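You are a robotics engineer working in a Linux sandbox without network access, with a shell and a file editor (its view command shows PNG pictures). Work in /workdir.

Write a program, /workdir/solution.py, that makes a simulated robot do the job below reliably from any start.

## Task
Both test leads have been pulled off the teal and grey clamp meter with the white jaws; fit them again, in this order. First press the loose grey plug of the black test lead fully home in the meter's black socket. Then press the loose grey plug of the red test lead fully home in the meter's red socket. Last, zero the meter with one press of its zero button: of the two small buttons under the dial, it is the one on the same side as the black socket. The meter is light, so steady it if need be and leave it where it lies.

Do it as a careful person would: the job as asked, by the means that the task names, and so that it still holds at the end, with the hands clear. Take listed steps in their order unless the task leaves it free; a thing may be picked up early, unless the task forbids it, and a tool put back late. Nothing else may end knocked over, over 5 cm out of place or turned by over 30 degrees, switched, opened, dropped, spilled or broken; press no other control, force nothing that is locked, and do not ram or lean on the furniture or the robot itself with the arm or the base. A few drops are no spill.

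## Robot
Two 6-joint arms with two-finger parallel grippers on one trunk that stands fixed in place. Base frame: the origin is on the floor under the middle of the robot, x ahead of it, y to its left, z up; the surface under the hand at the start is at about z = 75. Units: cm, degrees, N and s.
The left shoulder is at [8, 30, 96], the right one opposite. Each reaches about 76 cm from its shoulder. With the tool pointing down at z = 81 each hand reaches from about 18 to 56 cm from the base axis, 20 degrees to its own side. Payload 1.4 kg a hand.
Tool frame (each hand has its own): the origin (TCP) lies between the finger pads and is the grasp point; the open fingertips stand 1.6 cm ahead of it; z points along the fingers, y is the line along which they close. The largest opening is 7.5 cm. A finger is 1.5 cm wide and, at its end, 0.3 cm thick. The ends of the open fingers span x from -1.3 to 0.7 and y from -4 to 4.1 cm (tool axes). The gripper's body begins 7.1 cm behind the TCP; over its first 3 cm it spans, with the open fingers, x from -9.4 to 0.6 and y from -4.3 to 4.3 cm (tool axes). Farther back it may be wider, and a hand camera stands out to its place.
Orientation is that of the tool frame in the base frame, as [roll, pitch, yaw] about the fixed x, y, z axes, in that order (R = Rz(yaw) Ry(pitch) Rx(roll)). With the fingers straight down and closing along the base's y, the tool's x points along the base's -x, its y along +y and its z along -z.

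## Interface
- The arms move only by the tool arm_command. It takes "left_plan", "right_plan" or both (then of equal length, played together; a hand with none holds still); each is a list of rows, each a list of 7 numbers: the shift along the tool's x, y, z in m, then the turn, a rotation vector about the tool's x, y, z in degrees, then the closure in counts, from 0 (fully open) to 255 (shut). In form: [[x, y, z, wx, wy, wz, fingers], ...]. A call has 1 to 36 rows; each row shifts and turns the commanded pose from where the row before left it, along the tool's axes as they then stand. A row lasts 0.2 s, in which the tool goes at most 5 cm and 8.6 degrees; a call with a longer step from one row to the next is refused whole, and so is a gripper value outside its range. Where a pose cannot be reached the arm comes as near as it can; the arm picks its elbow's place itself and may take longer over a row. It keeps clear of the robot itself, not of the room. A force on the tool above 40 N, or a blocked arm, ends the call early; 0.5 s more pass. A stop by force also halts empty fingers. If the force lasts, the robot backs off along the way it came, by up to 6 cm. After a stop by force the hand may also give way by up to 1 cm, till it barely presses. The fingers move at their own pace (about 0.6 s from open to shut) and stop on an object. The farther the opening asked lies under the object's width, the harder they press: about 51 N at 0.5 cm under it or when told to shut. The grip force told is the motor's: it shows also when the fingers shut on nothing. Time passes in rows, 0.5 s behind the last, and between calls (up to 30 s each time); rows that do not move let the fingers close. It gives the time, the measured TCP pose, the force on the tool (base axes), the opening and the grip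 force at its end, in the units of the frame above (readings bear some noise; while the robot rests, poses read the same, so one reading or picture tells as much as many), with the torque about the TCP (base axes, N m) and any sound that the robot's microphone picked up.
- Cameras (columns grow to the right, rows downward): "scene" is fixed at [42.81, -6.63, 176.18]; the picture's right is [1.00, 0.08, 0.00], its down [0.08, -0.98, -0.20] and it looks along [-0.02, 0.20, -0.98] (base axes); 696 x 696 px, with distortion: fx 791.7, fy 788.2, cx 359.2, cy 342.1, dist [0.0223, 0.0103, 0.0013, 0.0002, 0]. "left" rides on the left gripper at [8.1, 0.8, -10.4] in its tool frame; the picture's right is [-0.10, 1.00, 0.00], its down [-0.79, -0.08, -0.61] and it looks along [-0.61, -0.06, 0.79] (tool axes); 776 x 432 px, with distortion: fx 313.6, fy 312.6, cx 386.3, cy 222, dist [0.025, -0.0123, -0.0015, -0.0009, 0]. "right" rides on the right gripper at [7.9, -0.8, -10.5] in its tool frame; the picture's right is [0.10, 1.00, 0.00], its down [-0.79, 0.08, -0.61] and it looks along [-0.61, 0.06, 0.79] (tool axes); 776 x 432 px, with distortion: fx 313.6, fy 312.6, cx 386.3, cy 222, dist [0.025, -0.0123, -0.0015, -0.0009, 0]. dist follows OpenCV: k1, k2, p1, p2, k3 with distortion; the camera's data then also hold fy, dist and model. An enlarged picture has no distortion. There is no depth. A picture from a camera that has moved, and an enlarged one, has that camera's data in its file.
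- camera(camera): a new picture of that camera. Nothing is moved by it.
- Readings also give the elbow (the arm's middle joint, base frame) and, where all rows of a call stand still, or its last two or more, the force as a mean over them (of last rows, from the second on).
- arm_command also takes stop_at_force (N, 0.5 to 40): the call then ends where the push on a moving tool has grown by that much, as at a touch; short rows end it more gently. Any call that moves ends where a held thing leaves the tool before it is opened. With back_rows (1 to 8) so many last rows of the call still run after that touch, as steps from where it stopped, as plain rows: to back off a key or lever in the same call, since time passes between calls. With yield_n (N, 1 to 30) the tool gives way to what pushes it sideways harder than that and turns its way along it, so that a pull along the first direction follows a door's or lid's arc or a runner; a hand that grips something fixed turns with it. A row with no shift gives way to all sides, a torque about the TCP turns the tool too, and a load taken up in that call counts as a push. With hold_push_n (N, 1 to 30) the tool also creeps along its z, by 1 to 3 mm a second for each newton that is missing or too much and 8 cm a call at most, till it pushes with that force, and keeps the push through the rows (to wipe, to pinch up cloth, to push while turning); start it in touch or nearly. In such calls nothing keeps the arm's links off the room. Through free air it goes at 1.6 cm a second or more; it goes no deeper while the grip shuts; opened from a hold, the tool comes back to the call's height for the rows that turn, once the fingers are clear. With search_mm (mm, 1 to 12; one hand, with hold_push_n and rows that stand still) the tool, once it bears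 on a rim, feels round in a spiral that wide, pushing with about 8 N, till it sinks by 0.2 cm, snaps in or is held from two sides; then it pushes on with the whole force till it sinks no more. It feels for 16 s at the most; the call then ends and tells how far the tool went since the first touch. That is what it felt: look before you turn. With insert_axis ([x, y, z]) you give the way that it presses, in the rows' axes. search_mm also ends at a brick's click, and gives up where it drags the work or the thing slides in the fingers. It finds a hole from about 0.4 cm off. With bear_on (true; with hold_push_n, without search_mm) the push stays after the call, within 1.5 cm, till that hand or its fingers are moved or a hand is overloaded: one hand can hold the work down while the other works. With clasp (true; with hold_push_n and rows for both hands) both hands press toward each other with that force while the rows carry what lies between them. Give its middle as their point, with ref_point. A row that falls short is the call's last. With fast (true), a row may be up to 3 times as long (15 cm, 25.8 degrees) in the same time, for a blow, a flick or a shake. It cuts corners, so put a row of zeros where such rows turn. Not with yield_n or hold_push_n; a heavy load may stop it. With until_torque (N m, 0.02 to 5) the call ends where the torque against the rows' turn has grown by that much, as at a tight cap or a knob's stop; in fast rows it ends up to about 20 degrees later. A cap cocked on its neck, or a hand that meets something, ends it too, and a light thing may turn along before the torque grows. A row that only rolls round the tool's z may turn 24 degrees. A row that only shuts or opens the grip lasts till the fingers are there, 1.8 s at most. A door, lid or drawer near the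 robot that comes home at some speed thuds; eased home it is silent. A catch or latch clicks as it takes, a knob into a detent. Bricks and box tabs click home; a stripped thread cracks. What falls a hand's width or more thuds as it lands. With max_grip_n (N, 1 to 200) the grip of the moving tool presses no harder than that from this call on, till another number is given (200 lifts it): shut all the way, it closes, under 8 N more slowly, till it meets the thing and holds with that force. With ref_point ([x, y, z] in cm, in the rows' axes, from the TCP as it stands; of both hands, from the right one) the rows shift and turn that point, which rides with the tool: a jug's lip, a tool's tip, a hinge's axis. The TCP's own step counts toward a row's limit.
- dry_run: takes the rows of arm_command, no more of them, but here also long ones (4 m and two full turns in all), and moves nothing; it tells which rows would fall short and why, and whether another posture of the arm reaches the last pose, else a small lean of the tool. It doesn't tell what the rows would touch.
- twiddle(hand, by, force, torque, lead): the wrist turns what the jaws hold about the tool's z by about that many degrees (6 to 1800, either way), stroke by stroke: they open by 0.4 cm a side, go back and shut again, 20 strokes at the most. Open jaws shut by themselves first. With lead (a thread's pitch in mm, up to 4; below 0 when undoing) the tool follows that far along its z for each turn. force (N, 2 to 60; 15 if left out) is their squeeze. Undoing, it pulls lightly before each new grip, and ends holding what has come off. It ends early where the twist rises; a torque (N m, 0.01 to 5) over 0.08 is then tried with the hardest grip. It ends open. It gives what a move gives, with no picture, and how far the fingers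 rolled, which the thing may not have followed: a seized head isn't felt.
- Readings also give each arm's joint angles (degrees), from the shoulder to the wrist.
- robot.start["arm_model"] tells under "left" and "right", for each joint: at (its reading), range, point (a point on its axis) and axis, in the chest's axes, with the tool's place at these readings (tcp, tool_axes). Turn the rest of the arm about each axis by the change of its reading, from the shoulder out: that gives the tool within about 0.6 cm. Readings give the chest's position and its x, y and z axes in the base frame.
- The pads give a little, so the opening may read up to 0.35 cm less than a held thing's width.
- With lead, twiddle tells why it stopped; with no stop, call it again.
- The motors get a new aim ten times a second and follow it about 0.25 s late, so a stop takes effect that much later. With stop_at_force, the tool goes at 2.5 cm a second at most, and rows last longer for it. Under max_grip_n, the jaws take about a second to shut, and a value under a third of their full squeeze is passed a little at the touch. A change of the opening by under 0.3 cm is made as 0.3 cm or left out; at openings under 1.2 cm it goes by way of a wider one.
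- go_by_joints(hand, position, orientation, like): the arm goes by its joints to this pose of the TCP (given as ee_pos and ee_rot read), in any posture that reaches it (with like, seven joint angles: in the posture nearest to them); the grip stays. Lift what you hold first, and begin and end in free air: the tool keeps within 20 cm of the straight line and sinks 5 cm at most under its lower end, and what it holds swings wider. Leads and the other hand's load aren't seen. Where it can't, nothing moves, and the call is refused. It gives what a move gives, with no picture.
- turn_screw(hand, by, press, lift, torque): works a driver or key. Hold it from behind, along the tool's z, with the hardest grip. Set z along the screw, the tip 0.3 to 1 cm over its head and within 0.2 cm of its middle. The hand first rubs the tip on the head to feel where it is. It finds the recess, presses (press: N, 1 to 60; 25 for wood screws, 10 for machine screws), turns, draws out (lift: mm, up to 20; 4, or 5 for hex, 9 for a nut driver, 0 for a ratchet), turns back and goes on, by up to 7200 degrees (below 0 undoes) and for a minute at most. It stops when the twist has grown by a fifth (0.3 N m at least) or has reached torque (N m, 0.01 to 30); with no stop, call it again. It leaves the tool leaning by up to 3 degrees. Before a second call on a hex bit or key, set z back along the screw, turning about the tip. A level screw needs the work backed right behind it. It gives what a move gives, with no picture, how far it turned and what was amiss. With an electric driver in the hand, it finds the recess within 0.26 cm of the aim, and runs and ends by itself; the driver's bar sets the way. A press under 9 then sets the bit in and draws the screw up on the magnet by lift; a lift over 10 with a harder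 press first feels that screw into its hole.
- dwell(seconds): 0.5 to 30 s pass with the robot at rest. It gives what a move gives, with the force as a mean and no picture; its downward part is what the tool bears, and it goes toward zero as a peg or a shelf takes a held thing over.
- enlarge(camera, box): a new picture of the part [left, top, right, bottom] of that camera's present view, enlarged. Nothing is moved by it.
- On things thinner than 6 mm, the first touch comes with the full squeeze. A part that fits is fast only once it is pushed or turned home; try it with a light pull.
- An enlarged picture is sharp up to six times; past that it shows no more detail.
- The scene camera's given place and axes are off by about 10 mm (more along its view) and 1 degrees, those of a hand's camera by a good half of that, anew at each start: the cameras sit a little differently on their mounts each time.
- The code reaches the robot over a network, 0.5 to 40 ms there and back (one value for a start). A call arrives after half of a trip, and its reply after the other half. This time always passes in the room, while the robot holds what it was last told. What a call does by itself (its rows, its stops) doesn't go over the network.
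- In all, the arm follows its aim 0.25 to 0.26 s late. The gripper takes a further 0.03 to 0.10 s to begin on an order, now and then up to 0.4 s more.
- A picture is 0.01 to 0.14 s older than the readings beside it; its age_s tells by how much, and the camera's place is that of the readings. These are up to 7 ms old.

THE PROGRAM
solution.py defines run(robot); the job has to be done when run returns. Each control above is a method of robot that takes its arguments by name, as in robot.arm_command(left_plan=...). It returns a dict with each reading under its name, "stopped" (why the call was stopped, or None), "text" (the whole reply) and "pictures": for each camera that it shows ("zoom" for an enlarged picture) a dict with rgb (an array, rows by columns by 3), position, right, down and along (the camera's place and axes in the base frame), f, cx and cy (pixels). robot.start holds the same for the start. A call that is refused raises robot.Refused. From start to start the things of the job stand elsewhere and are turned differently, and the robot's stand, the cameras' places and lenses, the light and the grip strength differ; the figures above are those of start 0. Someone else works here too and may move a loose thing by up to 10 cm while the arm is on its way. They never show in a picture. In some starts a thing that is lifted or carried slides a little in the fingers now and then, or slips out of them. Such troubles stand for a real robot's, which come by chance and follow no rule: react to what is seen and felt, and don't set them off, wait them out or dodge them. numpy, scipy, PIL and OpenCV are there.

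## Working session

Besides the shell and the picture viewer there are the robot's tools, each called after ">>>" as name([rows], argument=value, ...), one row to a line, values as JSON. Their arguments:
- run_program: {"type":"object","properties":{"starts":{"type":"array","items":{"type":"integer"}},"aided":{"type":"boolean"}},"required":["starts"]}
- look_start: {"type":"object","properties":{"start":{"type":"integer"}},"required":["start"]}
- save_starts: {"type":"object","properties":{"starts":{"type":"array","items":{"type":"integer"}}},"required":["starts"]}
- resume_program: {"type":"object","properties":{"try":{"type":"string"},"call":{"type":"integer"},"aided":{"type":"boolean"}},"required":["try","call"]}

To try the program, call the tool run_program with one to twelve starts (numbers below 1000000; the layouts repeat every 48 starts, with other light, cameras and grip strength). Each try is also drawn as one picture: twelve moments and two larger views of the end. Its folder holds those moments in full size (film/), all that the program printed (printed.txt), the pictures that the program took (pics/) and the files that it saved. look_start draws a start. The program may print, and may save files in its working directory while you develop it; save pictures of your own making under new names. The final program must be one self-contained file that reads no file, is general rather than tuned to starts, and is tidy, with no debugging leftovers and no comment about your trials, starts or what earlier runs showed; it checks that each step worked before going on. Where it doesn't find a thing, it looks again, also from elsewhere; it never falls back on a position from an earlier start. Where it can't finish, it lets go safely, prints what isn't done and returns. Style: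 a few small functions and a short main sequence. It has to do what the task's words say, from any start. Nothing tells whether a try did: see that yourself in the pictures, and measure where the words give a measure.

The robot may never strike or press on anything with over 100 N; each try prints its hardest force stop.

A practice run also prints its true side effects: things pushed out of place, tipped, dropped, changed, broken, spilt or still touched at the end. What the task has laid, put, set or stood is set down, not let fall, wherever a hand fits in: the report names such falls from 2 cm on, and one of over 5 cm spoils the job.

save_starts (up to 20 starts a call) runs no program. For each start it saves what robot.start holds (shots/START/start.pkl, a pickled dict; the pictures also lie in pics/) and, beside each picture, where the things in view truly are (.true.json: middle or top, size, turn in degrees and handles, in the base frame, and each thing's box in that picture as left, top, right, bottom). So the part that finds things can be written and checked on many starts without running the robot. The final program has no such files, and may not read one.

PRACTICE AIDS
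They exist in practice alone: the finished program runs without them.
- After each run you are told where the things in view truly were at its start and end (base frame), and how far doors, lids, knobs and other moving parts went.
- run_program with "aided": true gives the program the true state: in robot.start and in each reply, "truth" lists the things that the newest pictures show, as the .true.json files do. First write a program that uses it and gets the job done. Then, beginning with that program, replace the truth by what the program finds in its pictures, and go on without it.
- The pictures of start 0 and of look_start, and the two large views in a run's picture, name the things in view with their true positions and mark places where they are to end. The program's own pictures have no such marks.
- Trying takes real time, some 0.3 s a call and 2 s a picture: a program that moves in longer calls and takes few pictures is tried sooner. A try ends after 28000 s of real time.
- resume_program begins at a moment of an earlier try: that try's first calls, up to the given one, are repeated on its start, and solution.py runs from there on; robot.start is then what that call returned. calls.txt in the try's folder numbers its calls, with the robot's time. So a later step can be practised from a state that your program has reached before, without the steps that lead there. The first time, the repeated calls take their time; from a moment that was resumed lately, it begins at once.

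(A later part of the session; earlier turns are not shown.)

View /workdir/viz/a.png

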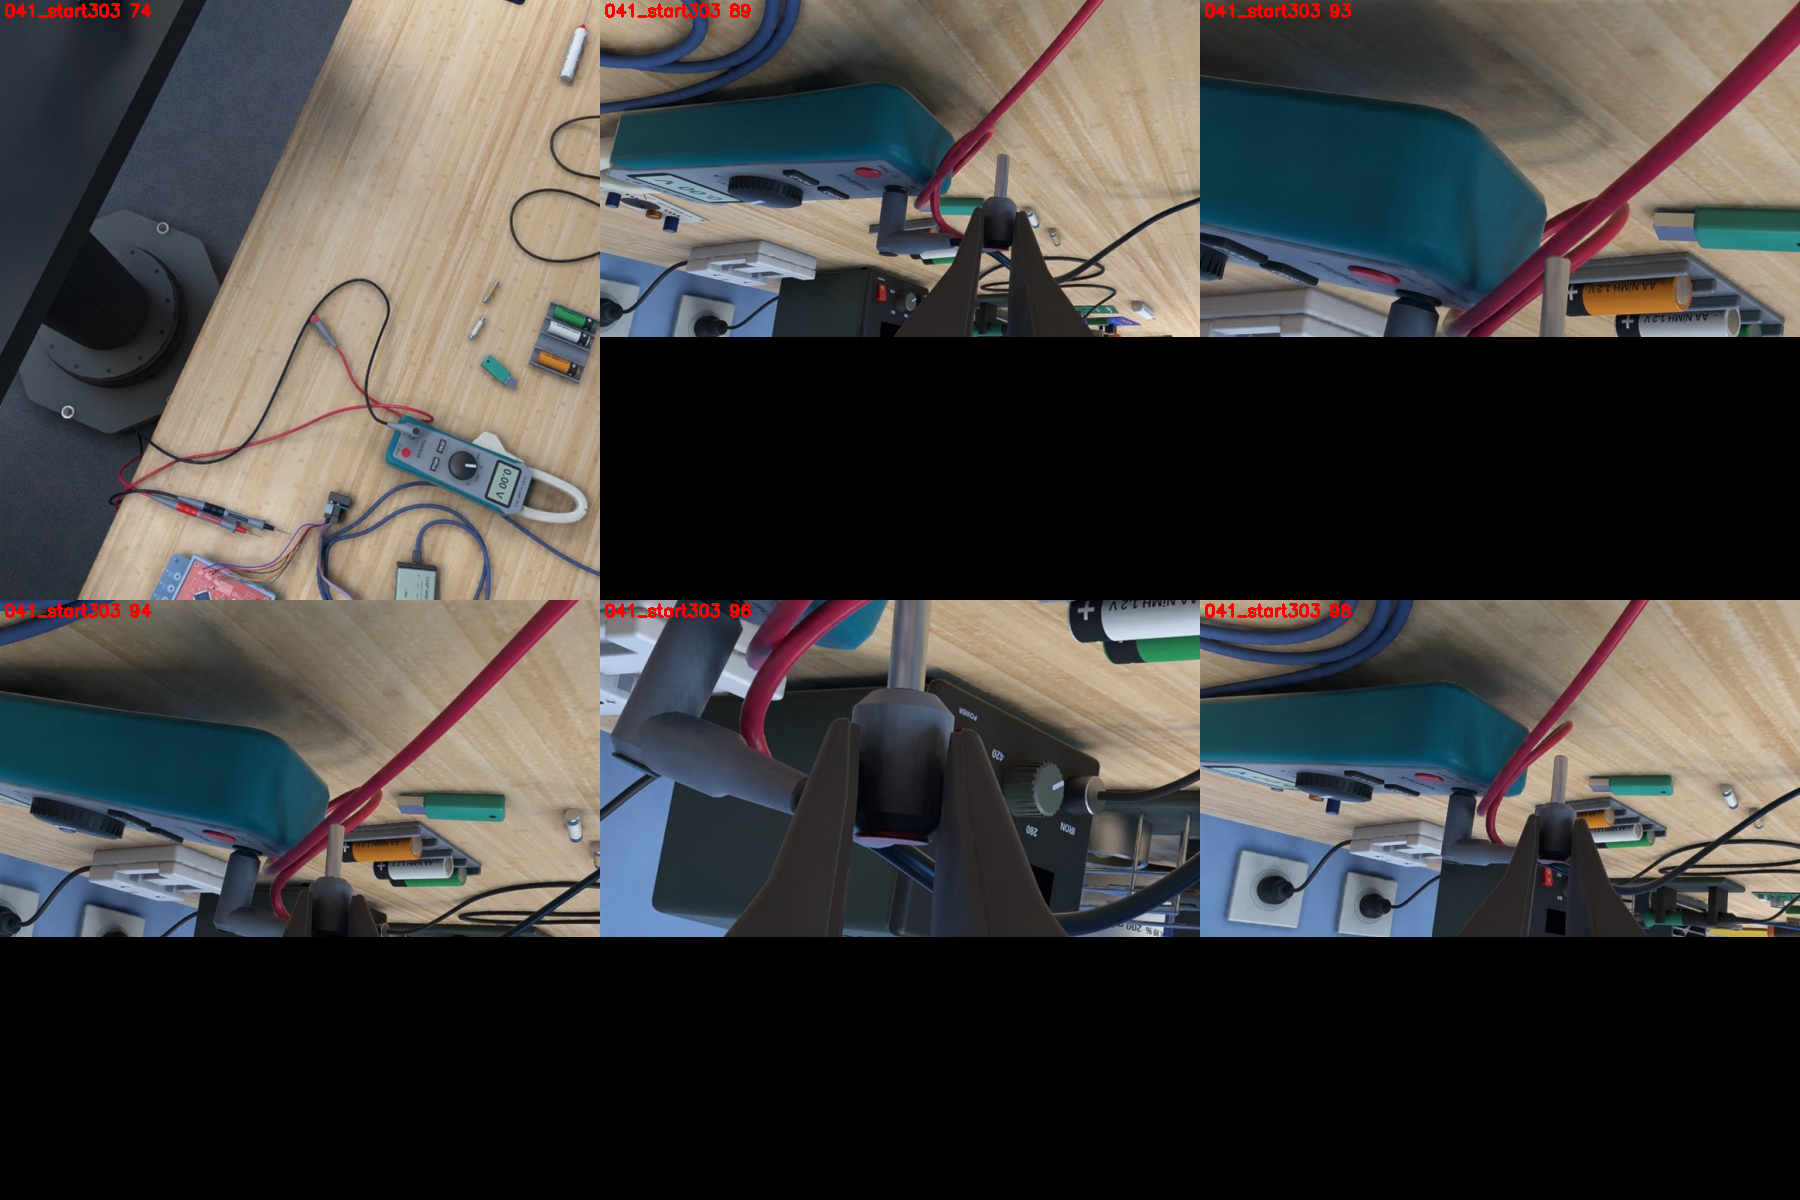

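```bash
cd /workdir; for d in runs/03[6-9]_* runs/04*; do s=${d##*start}; printf "%s L%-2d t=%s clicks=%s again=%s thud=%s %s\n" $(basename $d) $((s%48)) "$(tail -1 $d/calls.txt | awk '{print $2}')" "$(grep HEARD $d/log.txt | grep -o click | wc -l)" "$(grep -c 'this step again' $d/log.txt)" "$(grep HEARD $d/log.txt | grep -c thud)" "$(grep -E -o 'LATE|Not done.*' $d/log.txt | head -1)"; done; cat dev/hook.py | head -150
```

```text
036_start22 L22 t=45.3 clicks=0 again=0 thud=0 
036_start4 L4  t=40.4 clicks=0 again=0 thud=0 
036_start9 L9  t=39.8 clicks=0 again=0 thud=0 
037_start192 L0  t=458.0 clicks=2 again=1 thud=0 
037_start194 L2  t=293.3 clicks=2 again=1 thud=0 
037_start197 L5  t=629.0 clicks=1 again=5 thud=0 
037_start201 L9  t=271.2 clicks=1 again=1 thud=0 
037_start207 L15 t=286.5 clicks=0 again=17 thud=0 Not done: fit the red plug, zero the meter.
037_start211 L19 t=277.9 clicks=1 again=0 thud=0 
037_start212 L20 t=700.5 clicks=8 again=3 thud=0 LATE
037_start217 L25 t=247.8 clicks=1 again=0 thud=0 
037_start228 L36 t=296.0 clicks=1 again=1 thud=0 
037_start233 L41 t=702.6 clicks=0 again=6 thud=0 LATE
037_start236 L44 t=193.0 clicks=1 again=0 thud=0 
037_start237 L45 t=733.5 clicks=0 again=8 thud=0 LATE
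038_start207 L15 t=207.2 clicks=0 again=0 thud=0 
039_start243 L3  t=304.8 clicks=1 again=0 thud=0 
039_start250 L10 t=800.1 clicks=0 again=8 thud=0 LATE
039_start252 L12 t=237.3 clicks=1 again=0 thud=0 
039_start255 L15 t=667.4 clicks=1 again=2 thud=0 
039_start260 L20 t=261.4 clicks=1 again=0 thud=0 
039_start267 L27 t=291.6 clicks=1 again=0 thud=0 
039_start274 L34 t=569.8 clicks=1 again=1 thud=0 
039_start279 L39 t=295.1 clicks=1 again=0 thud=0 
039_start280 L40 t=395.6 clicks=1 again=1 thud=0 
039_start281 L41 t=506.8 clicks=1 again=2 thud=0 
039_start284 L44 t=295.5 clicks=1 again=0 thud=0 
039_start285 L45 t=429.8 clicks=1 again=1 thud=0 
040_start288 L0  t=533.5 clicks=1 again=2 thud=0 
040_start289 L1  t=207.3 clicks=1 again=0 thud=0 
040_start290 L2  t=249.9 clicks=1 again=0 thud=0 
040_start291 L3  t=265.3 clicks=2 again=0 thud=0 
040_start292 L4  t=944.5 clicks=0 again=2 thud=1 LATE
040_start293 L5  t=266.4 clicks=1 again=0 thud=0 
040_start294 L6  t=223.1 clicks=1 again=0 thud=0 
040_start295 L7  t=289.2 clicks=1 again=0 thud=0 
040_start296 L8  t=234.6 clicks=1 again=0 thud=0 
040_start297 L9  t=203.0 clicks=1 again=0 thud=0 
040_start298 L10 t=535.3 clicks=1 again=2 thud=0 
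040_start299 L11 t=206.2 clicks=1 again=0 thud=0 
041_start300 L12 t=217.1 clicks=1 again=0 thud=0 
041_start301 L13 t=255.4 clicks=1 again=0 thud=0 
041_start302 L14 t=225.5 clicks=1 again=0 thud=0 
041_start303 L15 t=916.7 clicks=0 again=16 thud=0 LATE
041_start304 L16 t=973.4 clicks=0 again=5 thud=1 LATE
041_start305 L17 t=392.2 clicks=1 again=1 thud=0 
041_start306 L18 t=284.1 clicks=1 again=1 thud=0 
041_start307 L19 t=349.9 clicks=1 again=1 thud=0 
041_start308 L20 t=223.1 clicks=1 again=0 thud=0 
041_start309 L21 t=204.8 clicks=1 again=0 thud=0 
041_start310 L22 t=218.7 clicks=1 again=0 thud=0 
041_start311 L23 t=272.7 clicks=1 again=0 thud=0 


# ================= development hook
import pickle as _pickle, time as _time, traceback as _tb
np.set_printoptions(precision=2, suppress=True, linewidth=200)
_LOG=[]; _TXT=[]; _S={'t':0,'n':0,'view':None}; _LIMIT=globals().get('_LIMIT',620)
class _Late(Exception): pass
def _say(*a): _TXT.append(f"{_S['n']:3d} {_S['t']:5.1f} "+' '.join(str(x) for x in a))
def print(*a): _say('PRINT',*a)
def _pp(T): return f"{T[:3,3]} z{T[:3,2]} h{bearing(T[:3,0]):.0f}"
def _tl(T): return f"h{heading_of(T):.0f} t{np.degrees(np.arcsin(-T[2,0])):.0f} r{np.degrees(np.arcsin(T[2,1])):.0f}"
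class _Robot:
    def __init__(s,r): s.r=r; s.start=r.start; s.Refused=r.Refused
    def __getattr__(s,name):
        def call(**k):
            if _S['t']>_LIMIT: raise _Late()
            rep=getattr(s.r,name)(**k); _S['n']+=1; _S['t']=rep.get('time_s',_S['t']); _S['reply']=rep
            if rep.get('stopped'): _say('STOPPED',rep['stopped'])
            if rep.get('heard'): _say('HEARD',rep['heard'])
            if name=='arm_command':
                odd=[l for l in rep['text'].split('\n') if l.strip() and 'joints allow' not in l and 'stops so far' not in l and not l.startswith(('left_','right_','time_s','chest','heard','It is shown','pictures'))]
                if odd: _say('  text',' / '.join(odd)[:260])
            return rep
        return call
def _wrap(owner,name,after,before=None):
    f=owner[name] if isinstance(owner,dict) else getattr(owner,name)
    def g(*a,**k):
        if before: before(*a,**k)
        r=f(*a,**k)
        if after: after(r,*a,**k)
        return r
    if isinstance(owner,dict): owner[name]=g
    else: setattr(owner,name,g)
def _look(v,cam,*a):
    p=dict(_S['reply']['pictures']['zoom']); p['rgb']=cv2.imencode('.jpg',p['rgb'],[1,93])[1]
    v.log=dict(tag='view',riders=v.riders,n=_S['n'],cam=cam.name,pic=p,cast=cam.cast,fix=cam.fix,hidden=v.hidden,pose=getattr(cam,'pose',None),gap=getattr(cam,'gap',None),fits=[]); _LOG.append(v.log)
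def _kind(model):
    return 'meter' if model is meter_model else next((c for c in PLUGS if any(cell.cell_contents is PLUGS[c] for cell in model.__closure__)),'finger')
def _best(r,view,model,guesses,*a,**k):
    view.log['hidden']=view.hidden; view.log['fits'].append((_kind(model),r[0],float(r[1]),float(r[2]),guesses[0]))
    _say(' fit',view.log['cam'],_kind(model),_pp(r[0]),f'{r[1]:.2f} {r[2]:.0f} moved',r[0][:3,3]-guesses[0][:3,3],f'{degrees_between(r[0],guesses[0]):.0f}')
def _play(r,arm,poses,**k):
    _say('  move',arm.side[0],len(poses),arm.pose[:3,3],_tl(arm.pose),'lag',arm.aim[:3,3]-arm.pose[:3,3],'F',np.array(arm.reply[arm.side+'_force']),'gap',arm.gap,f'lee{leeway(arm.side,arm.aim):.0f}')
    _LOG.append(dict(tag='move',n=_S['n'],side=arm.side,aim=arm.aim,pose=arm.pose))
_G=globals()
_wrap(Camera,'look',_look); _wrap(_G,'best_fit',_best); _wrap(Arm,'play',_play)
_wrap(Arm,'calibrate',lambda r,arm:_say('MOUNT',arm.side,arm.mount[:3,3]))
_wrap(Arm,'press',lambda r,arm,p,f:_say('PRESS',f))
_wrap(Arm,'tap',None,lambda *a:_say('TAP')); _wrap(Bench,'make_room',None,lambda *a:_say('ROOM'))
_wrap(Target,'follow',lambda r,t:t.arm.colour and t.thing is THE_METER and _say('  base',(inv(t.pose)@t.arm.pose@t.arm.held)[:3,3]-SOCKETS[t.arm.colour]))
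_wrap(Arm,'nudge',None,lambda arm,shift,*a:_say(' nudge',shift))
_wrap(Arm,'settle',None,lambda arm,goal,way:_say(' settle',apply(goal,TIP)-apply(arm.pose,TIP),f'{degrees_between(goal,arm.pose):.1f}'))
_wrap(Bench,'rehearse',lambda r,*a:_say('REHEARSE',r,_S['reply']['text'][:170]))
_wrap(Bench,'survey',lambda r,b:_say('SURVEY',_pp(b.meter),list(b.seated),b.zeroed))
_wrap(Bench,'find_plug',lambda r,b,c:_say('PLUG',c,_pp(r[0]),'anchor',r[1].anchor[:2],f'free {r[1].free:.0f} ease {r[1].ease:.0f} lacks {lacking(c,r[1]):.0f} spots {len(b.spots)}'+' CROSSED'*bool(r[1].crossed)))
_wrap(_G,'reach_for',lambda r,*a:_say('GRASP',r[1].side,r[1].sequel,_pp(r[0].pose),f'cost {r[1].cost:.1f} flip {int(r[1].tool[0,0]>0)}',_tl(r[0].pose@r[1].tool),f'right {degrees_between(r[1].tool,r[1].shut):.0f}'))
_wrap(_G,'take',lambda r,t,*a:_say('TAKEN',t.arm.gap))
_wrap(_G,'carry',lambda r,*a:_say('CARRY yaw',round(bearing(r[1][:3,0])),f'sl{angle(r[1][:3,2],Z):.0f}',_tl(r[0].arm.pose)))
def _ins(r,bench,meter,seat): _say('INSERT',r)
_wrap(_G,'insert',_ins)
for _n in ('draw_lead','hand_over','lay_down','zero_meter','put_back'): _wrap(_G,_n,lambda r,*a,_n=_n:_say('DONE',_n),lambda *a,_n=_n:_say('BEGIN',_n))
_run=run
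def run(robot):
    if robot.start['time_s']>0:
        for sd,y in (('left',30),('right',-30)): rep=robot.go_by_joints(hand=sd,position=[39.8,y,88.5],orientation=[180,0,180])
        pics={c:robot.camera(camera=c)['pictures'][c] for c in ('scene','left','right')}
        robot=_Robot(robot); robot.start=dict(rep,pictures=pics); robot.r.Refused
        try: _run(robot); _say('END')
        except _Late: _say('LATE')
        except Exception: _say('CRASH',_tb.format_exc())
        _pickle.dump(_LOG,open('log.pkl','wb')); open('log.txt','w').write('\n'.join(_TXT)+'\n'); return
    try: _run(_Robot(robot)); _say('END')
    except _Late: _say('LATE')
    except Exception: _say('CRASH',_tb.format_exc())
    finally:
        _pickle.dump(_LOG,open('log.pkl','wb')); open('log.txt','w').write('\n'.join(_TXT)+'\n')
```

```bash
cd /workdir; cat dev/p3_vision.py
```

```text
# ---------------------------------------------------------------- pictures

def wood_pixels(log):
    warm, green = log[..., 0] - log[..., 2], log[..., 1] - (log[..., 0] + log[..., 2]) / 2
    return (warm > 0.12) & (warm < 0.75) & (abs(green) < 0.12) & (log[..., 1] > 4.3), warm, green


def colour_cast(picture):
    """Gains that give the bench's wood the same hue in every camera."""
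    wood, warm, green = wood_pixels(np.log(picture["rgb"] + 8.0))
    warm, green = np.median(warm[wood]) - 0.29, np.median(green[wood]) - 0.02
    return np.exp([-warm / 2, -green, warm / 2])


class View:
    """An enlarged picture, colour-balanced, with its pinhole camera, the outlines of what hides things, and parts that ride on them."""

    def __init__(self, picture, cast, fix):
        self.axes = np.array([picture["right"], picture["down"], picture["along"]]) @ fix[:3, :3].T
        self.position = apply(fix, picture["position"])
        self.f, self.centre = picture["f"], np.array([picture["cx"], picture["cy"]])
        rgb = cv2.GaussianBlur(((picture["rgb"] + 8.0) * cast).astype(np.float32), (0, 0), 0.8)
        wood = wood_pixels(np.log(rgb[::3, ::3]))[0]
        self.rgb = rgb / (np.median(rgb[::3, ::3, 1][wood]) if wood.mean() > 0.05 else 170)
        self.size = np.array(rgb.shape[1::-1])
        self.hidden, self.riders = [], []

    def project(self, points):
        p = (points - self.position) @ self.axes.T
        return self.f * p[..., :2] / np.maximum(p[..., 2:], 0.5) + self.centre

    def scale(self, point):
        """Pixels per cm at a point."""
        return self.f / max((point - self.position) @ self.axes[2], 0.5)

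    def on_level(self, pixel, height):
        ray = np.append((pixel - self.centre) / self.f, 1) @ self.axes
        return self.position + ray * (height - self.position[2]) / min(ray[2], -0.05)

    def sample(self, pixels):
        pixels = pixels.astype(np.float32)
        return cv2.remap(self.rgb, pixels[..., 0], pixels[..., 1], cv2.INTER_LINEAR, borderMode=cv2.BORDER_REPLICATE)

    def hull(self, pose, part):
        """Outline of a convex part: its vertex numbers and their pixels."""
        pixels = self.project(apply(pose, part))
        order = cv2.convexHull(pixels.astype(np.float32), returnPoints=False)[:, 0]
        return order, pixels[order]

    def planes(self):
        planes = dict(colours(self.rgb), shade=ramp(np.log(self.rgb[..., 1]), 0, -2))
        for plane, polygon in product(planes.values(), self.hidden):
            cv2.fillConvexPoly(plane, np.round(polygon).astype(np.int32), 0)
        return planes


def colours(rgb):
    """How much each pixel looks grey, red, dark, teal and wooden, from 0 to 1."""
    r, g, b = np.moveaxis(np.log(rgb), -1, 0)
    warm, green = r - b, g - (r + b) / 2
    plain = ramp(warm, 0.12, 0.0) * ramp(warm, -0.75, -0.55) * ramp(abs(green), 0.16, 0.10)
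    return {"grey": plain * ramp(g, -1.25, -0.9),
            "red": ramp(r - g, 0.25, 0.45),
            "black": ramp(np.maximum(r, g), -0.55, -0.95) * ramp(g - r, 0.55, 0.35),
            "teal": ramp(g - r, 0.3, 0.55) * ramp(b - g, 0.4, 0.25),
            "wood": ramp(warm, 0.05, 0.17) * ramp(r - g, 0.4, 0.28) * ramp(g, -0.9, -0.6)}


def outside(polygon, pixels):
    """Signed distance of pixels from a convex polygon, positive outside."""
    edges = np.roll(polygon, -1, 0) - polygon
    normals = edges[:, ::-1] * [1, -1] / (norm(edges, axis=1)[:, None] + 1e-9)
    return (pixels @ normals.T - (polygon * normals).sum(1)).max(1)


def outline(view, pose, parts, name, step, covers=()):
    """Samples along the visible outline of one part: model points and outward normals in the picture."""
    order, polygon = view.hull(pose, parts[name])
    edges = np.roll(polygon, -1, 0) - polygon
    lengths = norm(edges, axis=1)
    ends = np.cumsum(lengths)
    scale = view.scale(apply(pose, parts[name].mean(0)))
    along = np.arange(step * scale / 2, ends[-1], step * scale)[:2000]
    k = np.searchsorted(ends, along)
    share = (1 - (ends[k] - along) / lengths[k])[:, None]
    points = parts[name][order[k]] * (1 - share) + parts[name][np.roll(order, -1)[k]] * share
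    pixels = view.project(apply(pose, points))
    seen = ((pixels > 4) & (pixels < view.size - 5)).all(1)
    for cover in covers:
        seen &= outside(view.hull(pose, parts[cover])[1], pixels) > 0.02 * scale
    for cover in view.hidden + [view.hull(pose, part)[1] for part in view.riders]:
        seen &= outside(cover, pixels) > 0.06 * scale
    return points[seen], (edges[k][:, ::-1] * [1, -1] / lengths[k, None])[seen]


def find_edges(view, pixels, normals, reach, rate):
    """Along each normal, the offset of the best edge within reach, and how good it is."""
    offsets = np.arange(-np.ceil(reach) - 4, np.ceil(reach) + 5)
    strip = view.sample(pixels[:, None] + offsets[:, None] * normals[:, None])
    inner, outer = strip[:, :-6], strip[:, 6:]
    slope = norm(strip[:, 4:-2] - strip[:, 2:-4], axis=-1)
    peak = np.zeros(slope.shape, bool)
    peak[:, 1:-1] = (slope[:, 1:-1] >= slope[:, :-2]) & (slope[:, 1:-1] > slope[:, 2:])
    worth = peak * rate(inner, outer) * slope / (slope + 0.12)
    k = (worth * np.exp(-0.5 * (offsets[3:-3] / reach) ** 2)).argmax(1).clip(1, slope.shape[1] - 2)
    rows = np.arange(len(k))
    before, at, after = slope[rows, k - 1], slope[rows, k], slope[rows, k + 1]
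    return offsets[3:-3][k] + np.clip((after - before) / (4 * at - 2 * before - 2 * after + 1e-6), -0.5, 0.5), worth[rows, k]


def match(view, pose, model, reach):
    """Model outline points, their normals, the edges found for them and the weights of these."""
    found = []
    for points, normals, rate in model(view, pose):
        if len(points):
            pixels = view.project(apply(pose, points))
            offsets, worth = find_edges(view, pixels, normals, reach, rate)
            found.append((points, normals, pixels + offsets[:, None] * normals, ramp(worth, 0.05, 0.3)))
    return [np.concatenate(column) for column in zip(*found)] if found else None


REACHES, LOOSE = (0.5, 0.4, 0.3, 0.2, 0.1, 0.05, 0.03), (3, 3, 3, 30, 30, 30)


def fit(view, pose, model, reaches, slack=LOOSE, prior=None):
    """Pull a model onto the picture's edges; gives the pose, the share of its outline found, and the count."""
    prior = pose if prior is None else prior
    scale = view.scale(pose[:3, 3])
    for reach in reaches:
        reach = max(reach * scale, 2.5)
        found = match(view, pose, model, reach)
        if found is None or found[3].sum() < 8:
            return pose, 0.0, 0
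        points, normals, edges, weights = found

        def moved(step):
            return pose @ frame(step[:3], turn(step[3:]))

        def misses(T):
            return ((view.project(apply(T, points)) - edges) * normals).sum(1)

        def residuals(step):
            T = moved(step)
            drift = inv(prior) @ T
            miss = misses(T) / max(reach / 5, 0.6)
            return np.concatenate([np.sqrt(weights * np.log1p(miss ** 2)) * np.sign(miss),
                                   np.append(drift[:3, 3], turn_of(drift[:3, :3])) / slack])

        pose = moved(least_squares(residuals, np.zeros(6), method="lm", x_scale=[1, 1, 1, 20, 20, 20], max_nfev=60).x)
    good = weights * (abs(misses(pose)) < max(1.2, 0.02 * scale))
    return pose, good.mean(), good.sum()


def contrast(channels, sign):
    """Rates edges that get brighter (sign 1) or darker (sign -1) toward the outside."""
    def rate(inner, outer):
        return ramp(sign * np.log(outer[..., channels].mean(-1) / inner[..., channels].mean(-1)), 0.05, 0.3)
    return rate


def unveiled(view, pose, points, normals, colour):
    """The samples of an outline that do not lie under a lead of this colour."""
    if not len(points):
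        return points, normals
    across = np.array([[-0.45], [0], [0.45]]) * view.scale(pose[:3, 3]) * normals[:, None]
    inner, middle, outer = colours(view.sample(view.project(apply(pose, points))[:, None] + across))[colour].T
    keep = middle - np.maximum(inner, outer) < 0.6
    return points[keep], normals[keep]


def plug_model(colour, shaded=False):
    parts = PLUGS[colour]

    def body_edge(inner, outer):
        within, beyond = colours(inner), colours(outer)
        return np.maximum(within["grey"] * (1 - 0.5 * beyond["grey"]), shaded * within["black"] * (1 - beyond["black"]) * contrast([0, 1, 2], 1)(inner, outer))

    def cap_edge(inner, outer):
        return contrast([1], 1)(inner, outer) * (1 - 0.7 * colours(inner)["grey"] * colours(outer)["grey"] * ramp(inner[..., 1], 0.5, 0.8))

    def model(view, pose):
        for name in BODY:
            yield *unveiled(view, pose, *outline(view, pose, parts, name, 0.07, [n for n in parts if n != name]), RIVAL[colour]), body_edge
        if angle(pose[:3, 2], view.position - apply(pose, parts["cap"].mean(0))) < 82:
            yield *outline(view, pose, parts, "cap", 0.06), cap_edge
    return model


def meter_model(view, pose):
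    def on_panel(inner, outer):
        return contrast([1, 2], 1)(inner, outer) * colours(outer)["grey"]

    def panel_edge(inner, outer):
        return colours(inner)["grey"] * contrast([0], -1)(inner, outer) * ramp(np.log(outer[..., 1] / outer[..., 0]), 0.1, 0.3)

    for name in ("black", "red", "zero", "hold"):
        yield *outline(view, pose, METER, name, 0.08, ["dial"]), on_panel
    yield *outline(view, pose, METER, "dial", 0.3), on_panel
    yield *outline(view, pose, METER, "bezel", 0.3, ["dial"]), on_panel
    yield *outline(view, pose, METER, "screen", 0.3, ["dial"]), contrast([1], -1)
    points, normals = outline(view, pose, METER, "panel", 0.15, ["dial", "zero", "hold"])
    keep = (points[:, 0] < 9.5) & ((points[:, 0] > -0.9) | (abs(points[:, 1]) < 1.8))
    yield points[keep], normals[keep], panel_edge


def finger_model(gap):
    parts = finger_parts(gap)

    def edge(inner, outer):
        return np.maximum(contrast([0], 1)(inner, outer), contrast([2], 1)(inner, outer)) * ramp(inner.max(-1), 0.75, 0.55)

    def model(view, pose):
        for name in parts:
            points, normals = outline(view, pose, parts, name, 0.06, [n for n in parts if n != name])
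            keep = points[:, 2] > -1.6
            yield points[keep], normals[keep], edge
    return model


def stencils(polygons, size):
    """A function that draws the mask of some of these convex outlines."""
    def mask(*names, grow=0):
        drawn = np.zeros(size, np.uint8)
        for name in names:
            cv2.fillConvexPoly(drawn, cv2.convexHull(np.round(polygons[name] * 16).astype(np.int32)), 1, shift=4)
        return cv2.dilate(drawn, np.ones((3, 3), np.uint8), iterations=round(grow)).astype(np.float32)
    return mask


def spread(mask, least=1):
    return mask / max(mask.sum(), least)


def peaks(area, pattern, apart):
    """Slide a pattern over an area; gives the score and the place of the two best matches."""
    scores = cv2.matchTemplate(area.astype(np.float32), np.dstack(list(pattern.values())).astype(np.float32), cv2.TM_CCORR)
    for _ in range(2):
        _, score, _, spot = cv2.minMaxLoc(scores)
        yield score, np.array(spot)
        cv2.circle(scores, spot, int(apart), -1, -1)


def on_floor(shade, width):
    """How much each pixel looks like a part of a wide, evenly dark area."""
    ground = cv2.medianBlur((255 * shade).astype(np.uint8), int(width) | 1) / 255
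    return ramp(ground, 0.3, 0.38) * ramp(abs(shade - ground), 0.13, 0.07)


def plug_search(colour):
    def search(view, place, turns, radius):
        """For each attitude, the best scores and poses within radius of place, by the colours of the plug and around it."""
        density = 8 if radius < 8 else 5.6
        k, reach, half = density / view.scale(place), int(radius * density), int(5.5 * density)
        corner, planes = np.round((view.project(place) + 0.5) * k - 0.5) - reach, view.planes()
        area = cv2.resize(np.dstack([planes[name] for name in ("grey", "wood", colour, "shade")]), None, fx=k, fy=k, interpolation=cv2.INTER_AREA)
        area = area[..., :3] + on_floor(area[..., 3], 7 * density)[..., None] * (Y - area[..., :3])
        area = cv2.warpAffine(area, np.column_stack([np.eye(2), half - corner]), (2 * (reach + half) + 1,) * 2)
        for R in turns:
            mask = stencils({name: (view.project(place + part @ R.T) - view.project(place)) * k + half for name, part in PLUGS[colour].items()}, (2 * half + 1,) * 2)
            cap = mask("cap") * (angle(R[:, 2], view.position - place) < 82)
            body, lead = spread(mask(*BODY) * (1 - cap)), mask("lead") * (1 - mask(*BODY))
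            around = spread(mask(*BODY, grow=0.4 * density) * (1 - mask(*PLUGS[colour])))
            pattern = {"grey": 0.7 * body - 0.5 * around, "wood": 0.5 * around - 0.4 * body,
                       colour: 0.3 * spread(cap, density ** 2 / 5) + 0.3 * spread(lead, density ** 2 / 8) - 0.5 * body}
            for score, spot in peaks(area, pattern, 3 * density):
                yield score, frame(view.on_level((corner + spot + 0.5) / k - 0.5, place[2]), R)
    return search


def detail(image):
    return cv2.GaussianBlur(image, (0, 0), 0.8) - cv2.GaussianBlur(image, (0, 0), 2.5)


def meter_search(view, place, turns, radius):
    """For each attitude and height, the best scores and poses within radius of place, by the picture as it falls on the face's plane."""
    density, corner, size = 5, np.array([-2.4, -3.2]), (33, 82)
    mask = stencils({name: (part[:, :2] - corner) * density for name, part in dict(METER, case=block((-2.2, 12), (-3, 3), (0,))).items()}, size)
    dark = mask("black", "zero", "hold", "dial")
    face, marks = spread(mask("panel") * (1 - dark) * (1 - mask("red", "bezel"))), detail(1.5 * mask("screen") - mask("bezel") - dark)
    pattern = {"grey": 0.4 * face - 0.2 * spread(dark), "teal": 0.4 * spread(mask("case") * (1 - mask("panel"))) - 0.4 * face,
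               "red": 0.3 * spread(mask("red")) - 0.3 * face, "black": 0.15 * spread(mask("black")) + 0.15 * spread(mask("dial")) - 0.3 * face,
               "light": 0.7 * marks / abs(marks).sum()}
    planes = dict(view.planes(), light=np.log(view.rgb.max(-1)))
    planes = [cv2.blur(planes[name], (int(view.scale(place) / 8 + 1),) * 2) for name in pattern]
    reach, distance = int(radius * density), norm(view.position - place)
    lattice = np.dstack(np.meshgrid(np.arange(-reach, size[1] + reach), np.arange(-reach, size[0] + reach), 0)) / density + [*corner, 0]
    for R, level in product(turns, range(-int(60 / distance), int(60 / distance) + 1)):
        pose = frame(place + level * distance / 20 * Z, R)
        pixels = view.project(apply(pose, lattice)).astype(np.float32)
        *area, light = (cv2.remap(plane, pixels, None, cv2.INTER_LINEAR) for plane in planes)
        for score, spot in peaks(np.dstack([*area, np.clip(detail(light) / 0.1, -1, 1)]), pattern, 3 * density):
            yield score, pose @ frame(np.append(spot - reach, 0) / density)


def likeliest(found):
    return [pose for _, pose in sorted(found, key=lambda pair: -pair[0])]


def attitudes(yaws, rolls=(0,), pitches=(0,)):
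    yaw, roll, pitch = grid(yaws, rolls, pitches)
    return spin(yaw, Z) @ spin(pitch, Y) @ spin(roll, X)


class Thing(NamedTuple):
    """How a thing is recognised: a coarse colour pattern finds it, an outline model gives its pose if the least share of it shows."""
    name: str
    search: Callable
    attitudes: list
    model: Callable
    corners: np.ndarray
    height: float
    least: float


RESTING, OVERTURNED = attitudes(range(0, 360, 15), range(-80, 81, 20)), attitudes(range(0, 360, 15), range(100, 261, 20))
HANGING = attitudes(range(0, 360, 15), range(-60, 61, 30), (30, 55, 80))
THE_METER = Thing("meter", meter_search, [attitudes(range(0, 360, 5))], meter_model, block((-1.5, 7), (-2.5, 2.5), (0,)), TABLE + 3.1, 0.5)
THE_PLUG = {colour: Thing(colour, plug_search(colour), [RESTING, HANGING, OVERTURNED], plug_model(colour),
                          np.vstack([parts["barrel"][::4], parts["tail"][::4]]), TABLE, 0.6) for colour, parts in PLUGS.items()}
LEAD_STEP = 0.7


def best_fit(view, model, guesses, reaches=REACHES, **options):
    return max((fit(view, guess, model, reaches, **options) for guess in guesses), key=lambda result: result[1] * result[2])


def wears_colour(view, colour, plug):
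    """Whether the cap and the lead of a plug have this colour."""
    parts = PLUGS[colour]
    spots = np.vstack([0.5 * (parts[name] + parts[name].mean(0))[::8] for name in ("cap", "lead")])
    shown = colours(view.sample(view.project(apply(plug, spots))[None]))
    return (shown["red"].mean() > 0.3) == (colour == "red") and shown[colour].max() > 0.5


def trace_lead(view, colour, plug):
    """Follow a lead from its plug for as long as it shows; gives its points and how clearly each one shows."""
    r, g, _ = np.moveaxis(np.log(view.rgb), -1, 0)
    plane = (r - g if colour == "red" else -np.maximum(r, g) - colours(view.rgb)["teal"]).astype(np.float32)
    neck, end = view.project(apply(plug, block((0, PLUG_SIZES[colour][3]), (0,), (PLUG_SIZES[colour][1],))))
    paths, headings, scores = np.array([[[*end, 1]]]), np.radians([bearing(end - neck)]), np.zeros(1)
    best, bends, scale = (0, paths[0]), np.radians(np.arange(-24, 25, 6)), view.scale(plug[:3, 3])
    for _ in range(60):
        parents, bend = np.repeat(np.arange(len(scores)), len(bends)), np.tile(bends, len(scores))
        headings = headings[parents] + bend
        ahead = np.column_stack([np.cos(headings), np.sin(headings)]) * scale
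        tips = paths[parents, -1, :2] + LEAD_STEP * ahead
        across = (tips[:, None] + np.array([[-0.45], [0], [0.45]]) * (ahead[:, None, ::-1] * [1, -1])).astype(np.float32)
        left, middle, right = cv2.remap(plane, across[..., 0], across[..., 1], cv2.INTER_LINEAR, borderMode=cv2.BORDER_REPLICATE).T
        marks = np.column_stack([tips, ramp(middle - np.maximum(left, right), 0.05, 0.45)])
        scores = scores[parents] + marks[:, 2] - 0.35 - 2 * bend ** 2
        order = np.argsort(-scores)
        cells = np.round(np.column_stack([tips / scale / 0.15, headings / 0.2]))[order]
        keep = order[np.sort(np.unique(cells, axis=0, return_index=True)[1])[:150]]
        paths, headings, scores = np.concatenate([paths[parents[keep]], marks[keep, None]], 1), headings[keep], scores[keep]
        best = max(best, (scores[0], paths[0]), key=lambda pair: pair[0])
    return np.array([view.on_level(mark[:2], TABLE + 1.2) for mark in best[1]]), best[1][:, 2]


def bare_spots(view):
    """Places on the bench with nothing thicker than a lead around them."""
    places = block(np.arange(24, 56, 2), np.arange(-30, 31, 2), (TABLE,))
    scale = view.scale(places.mean(0))
    wood = cv2.blur(colours(view.rgb)["wood"], (int(1.5 * scale),) * 2) > 0.45
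    room = cv2.distanceTransform(wood.astype(np.uint8), cv2.DIST_L2, 5) / scale
    columns, rows = np.clip(view.project(places), 0, view.size - 1).astype(int).T
    return places[room[rows, columns] >= min(5.5, room[rows, columns].max() - 1)]


class Link:
    """The robot's controls, with a record of what its microphone has picked up."""

    def __init__(self, robot):
        self.robot, self.start, self.sounds = robot, robot.start, ""

    def call(self, control, **arguments):
        try:
            reply = getattr(self.robot, control)(**arguments)
        except self.robot.Refused as refusal:
            raise Trouble(f"the robot refused: {refusal}")
        self.sounds += " " + str(reply.get("heard") or "")
        return reply


class Camera:
    """A camera that takes enlarged pictures of given places and finds things in them."""

    def __init__(self, link, name):
        picture = link.start["pictures"][name]
        self.link, self.name, self.cast = link, name, colour_cast(picture)
        self.size, self.f, self.centre = np.array(picture["rgb"].shape[1::-1]), picture["f"], np.array([picture["cx"], picture["cy"]])
        self.told = frame(picture["position"], np.array([picture["right"], picture["down"], picture["along"]]).T)
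        self.fix, self.hidden = np.eye(4), []

    def look(self, points, margin, covers=(), riders=()):
        local = apply(inv(self.fix @ self.told), points)
        depth = np.maximum(local[:, 2:], 3)
        pixels, margin = self.f * local[:, :2] / depth + self.centre, margin * self.f / np.median(depth)
        low, high = pixels.min(0) - margin, pixels.max(0) + margin
        half = self.size / 2 * np.clip(((high - low) / self.size).max(), 1 / 6, 1)
        middle = np.clip((low + high) / 2, half, self.size - half)
        reply = self.link.call("enlarge", camera=self.name, box=[int(round(v)) for v in (*(middle - half), *(middle + half))])
        view = View(reply["pictures"]["zoom"], self.cast, self.fix)
        view.hidden, view.riders = [view.hull(np.eye(4), part)[1] for part in (*self.hidden, *covers)], riders
        return view

    def recognise(self, thing, guess, radius, covers=(), riders=(), turns=()):
        """The thing's pose if it lies within radius of the guess, turned about as guessed or as in turns; else None."""
        view = self.look(apply(guess, thing.corners), radius, covers, riders)
        nods, yaws = grid((-7, 0, 7), range(-12, 13, 4))
        found = likeliest(thing.search(view, guess[:3, 3], [*spin(nods, view.axes[0]) @ guess[:3, :3] @ spin(yaws, Z), *turns], radius))[:5]
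        as_guessed = {} if len(turns) or thing is THE_METER else dict(slack=(9, 9, 9, 2.5, 2.5, 2.5), prior=guess)
        pose, share, count = best_fit(view, thing.model, [guess, frame(found[0][:3, 3], guess[:3, :3])] + found, **as_guessed)
        return pose if share > thing.least and count > (30 if as_guessed else 40) and (thing is THE_METER or wears_colour(view, thing.name, pose)) else None

    def follow(self, thing, guess, covers=(), riders=()):
        """The pose of a thing that is known to within a few millimetres, or None; if much is hidden, it is looked for all around first."""
        view = self.look(apply(guess, thing.corners), 0.8, covers, riders)
        for reaches, slack in (REACHES, LOOSE), (REACHES[2:], (0.3, 0.3, 0.3, 3, 3, 3)):
            pose, share, count = best_fit(view, thing.model, [guess], reaches, slack=slack)
            if share > thing.least + 0.1 and count > 40:
                return pose
        found = self.recognise(thing, guess, 4, covers, riders)
        return pose if found is None and (share > 0.4 and count > 30 or share > 0.22 and count > 90) else found

    def hunt(self, thing, xs, ys, radius, covers=(), riders=()):
        """Go over a grid of cells, then look closely at the likeliest places; gives the thing's pose or None."""
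        views = [(self.look(cell + block((-radius, radius), (-radius, radius), (0,)), 3, covers), cell) for cell in block(xs, ys, (thing.height,))]
        for turns in thing.attitudes:
            tried = []
            for guess in likeliest(pair for view, cell in views for pair in thing.search(view, cell, turns[::2], 1.45 * radius)):
                if len(tried) < 8 and all(norm(guess[:3, 3] - place) > 3 for place in tried):
                    tried.append(guess[:3, 3])
                    pose = self.recognise(thing, guess, 2.5, covers, riders, () if thing is THE_METER else turns)
                    if pose is not None:
                        return pose
        return None
```

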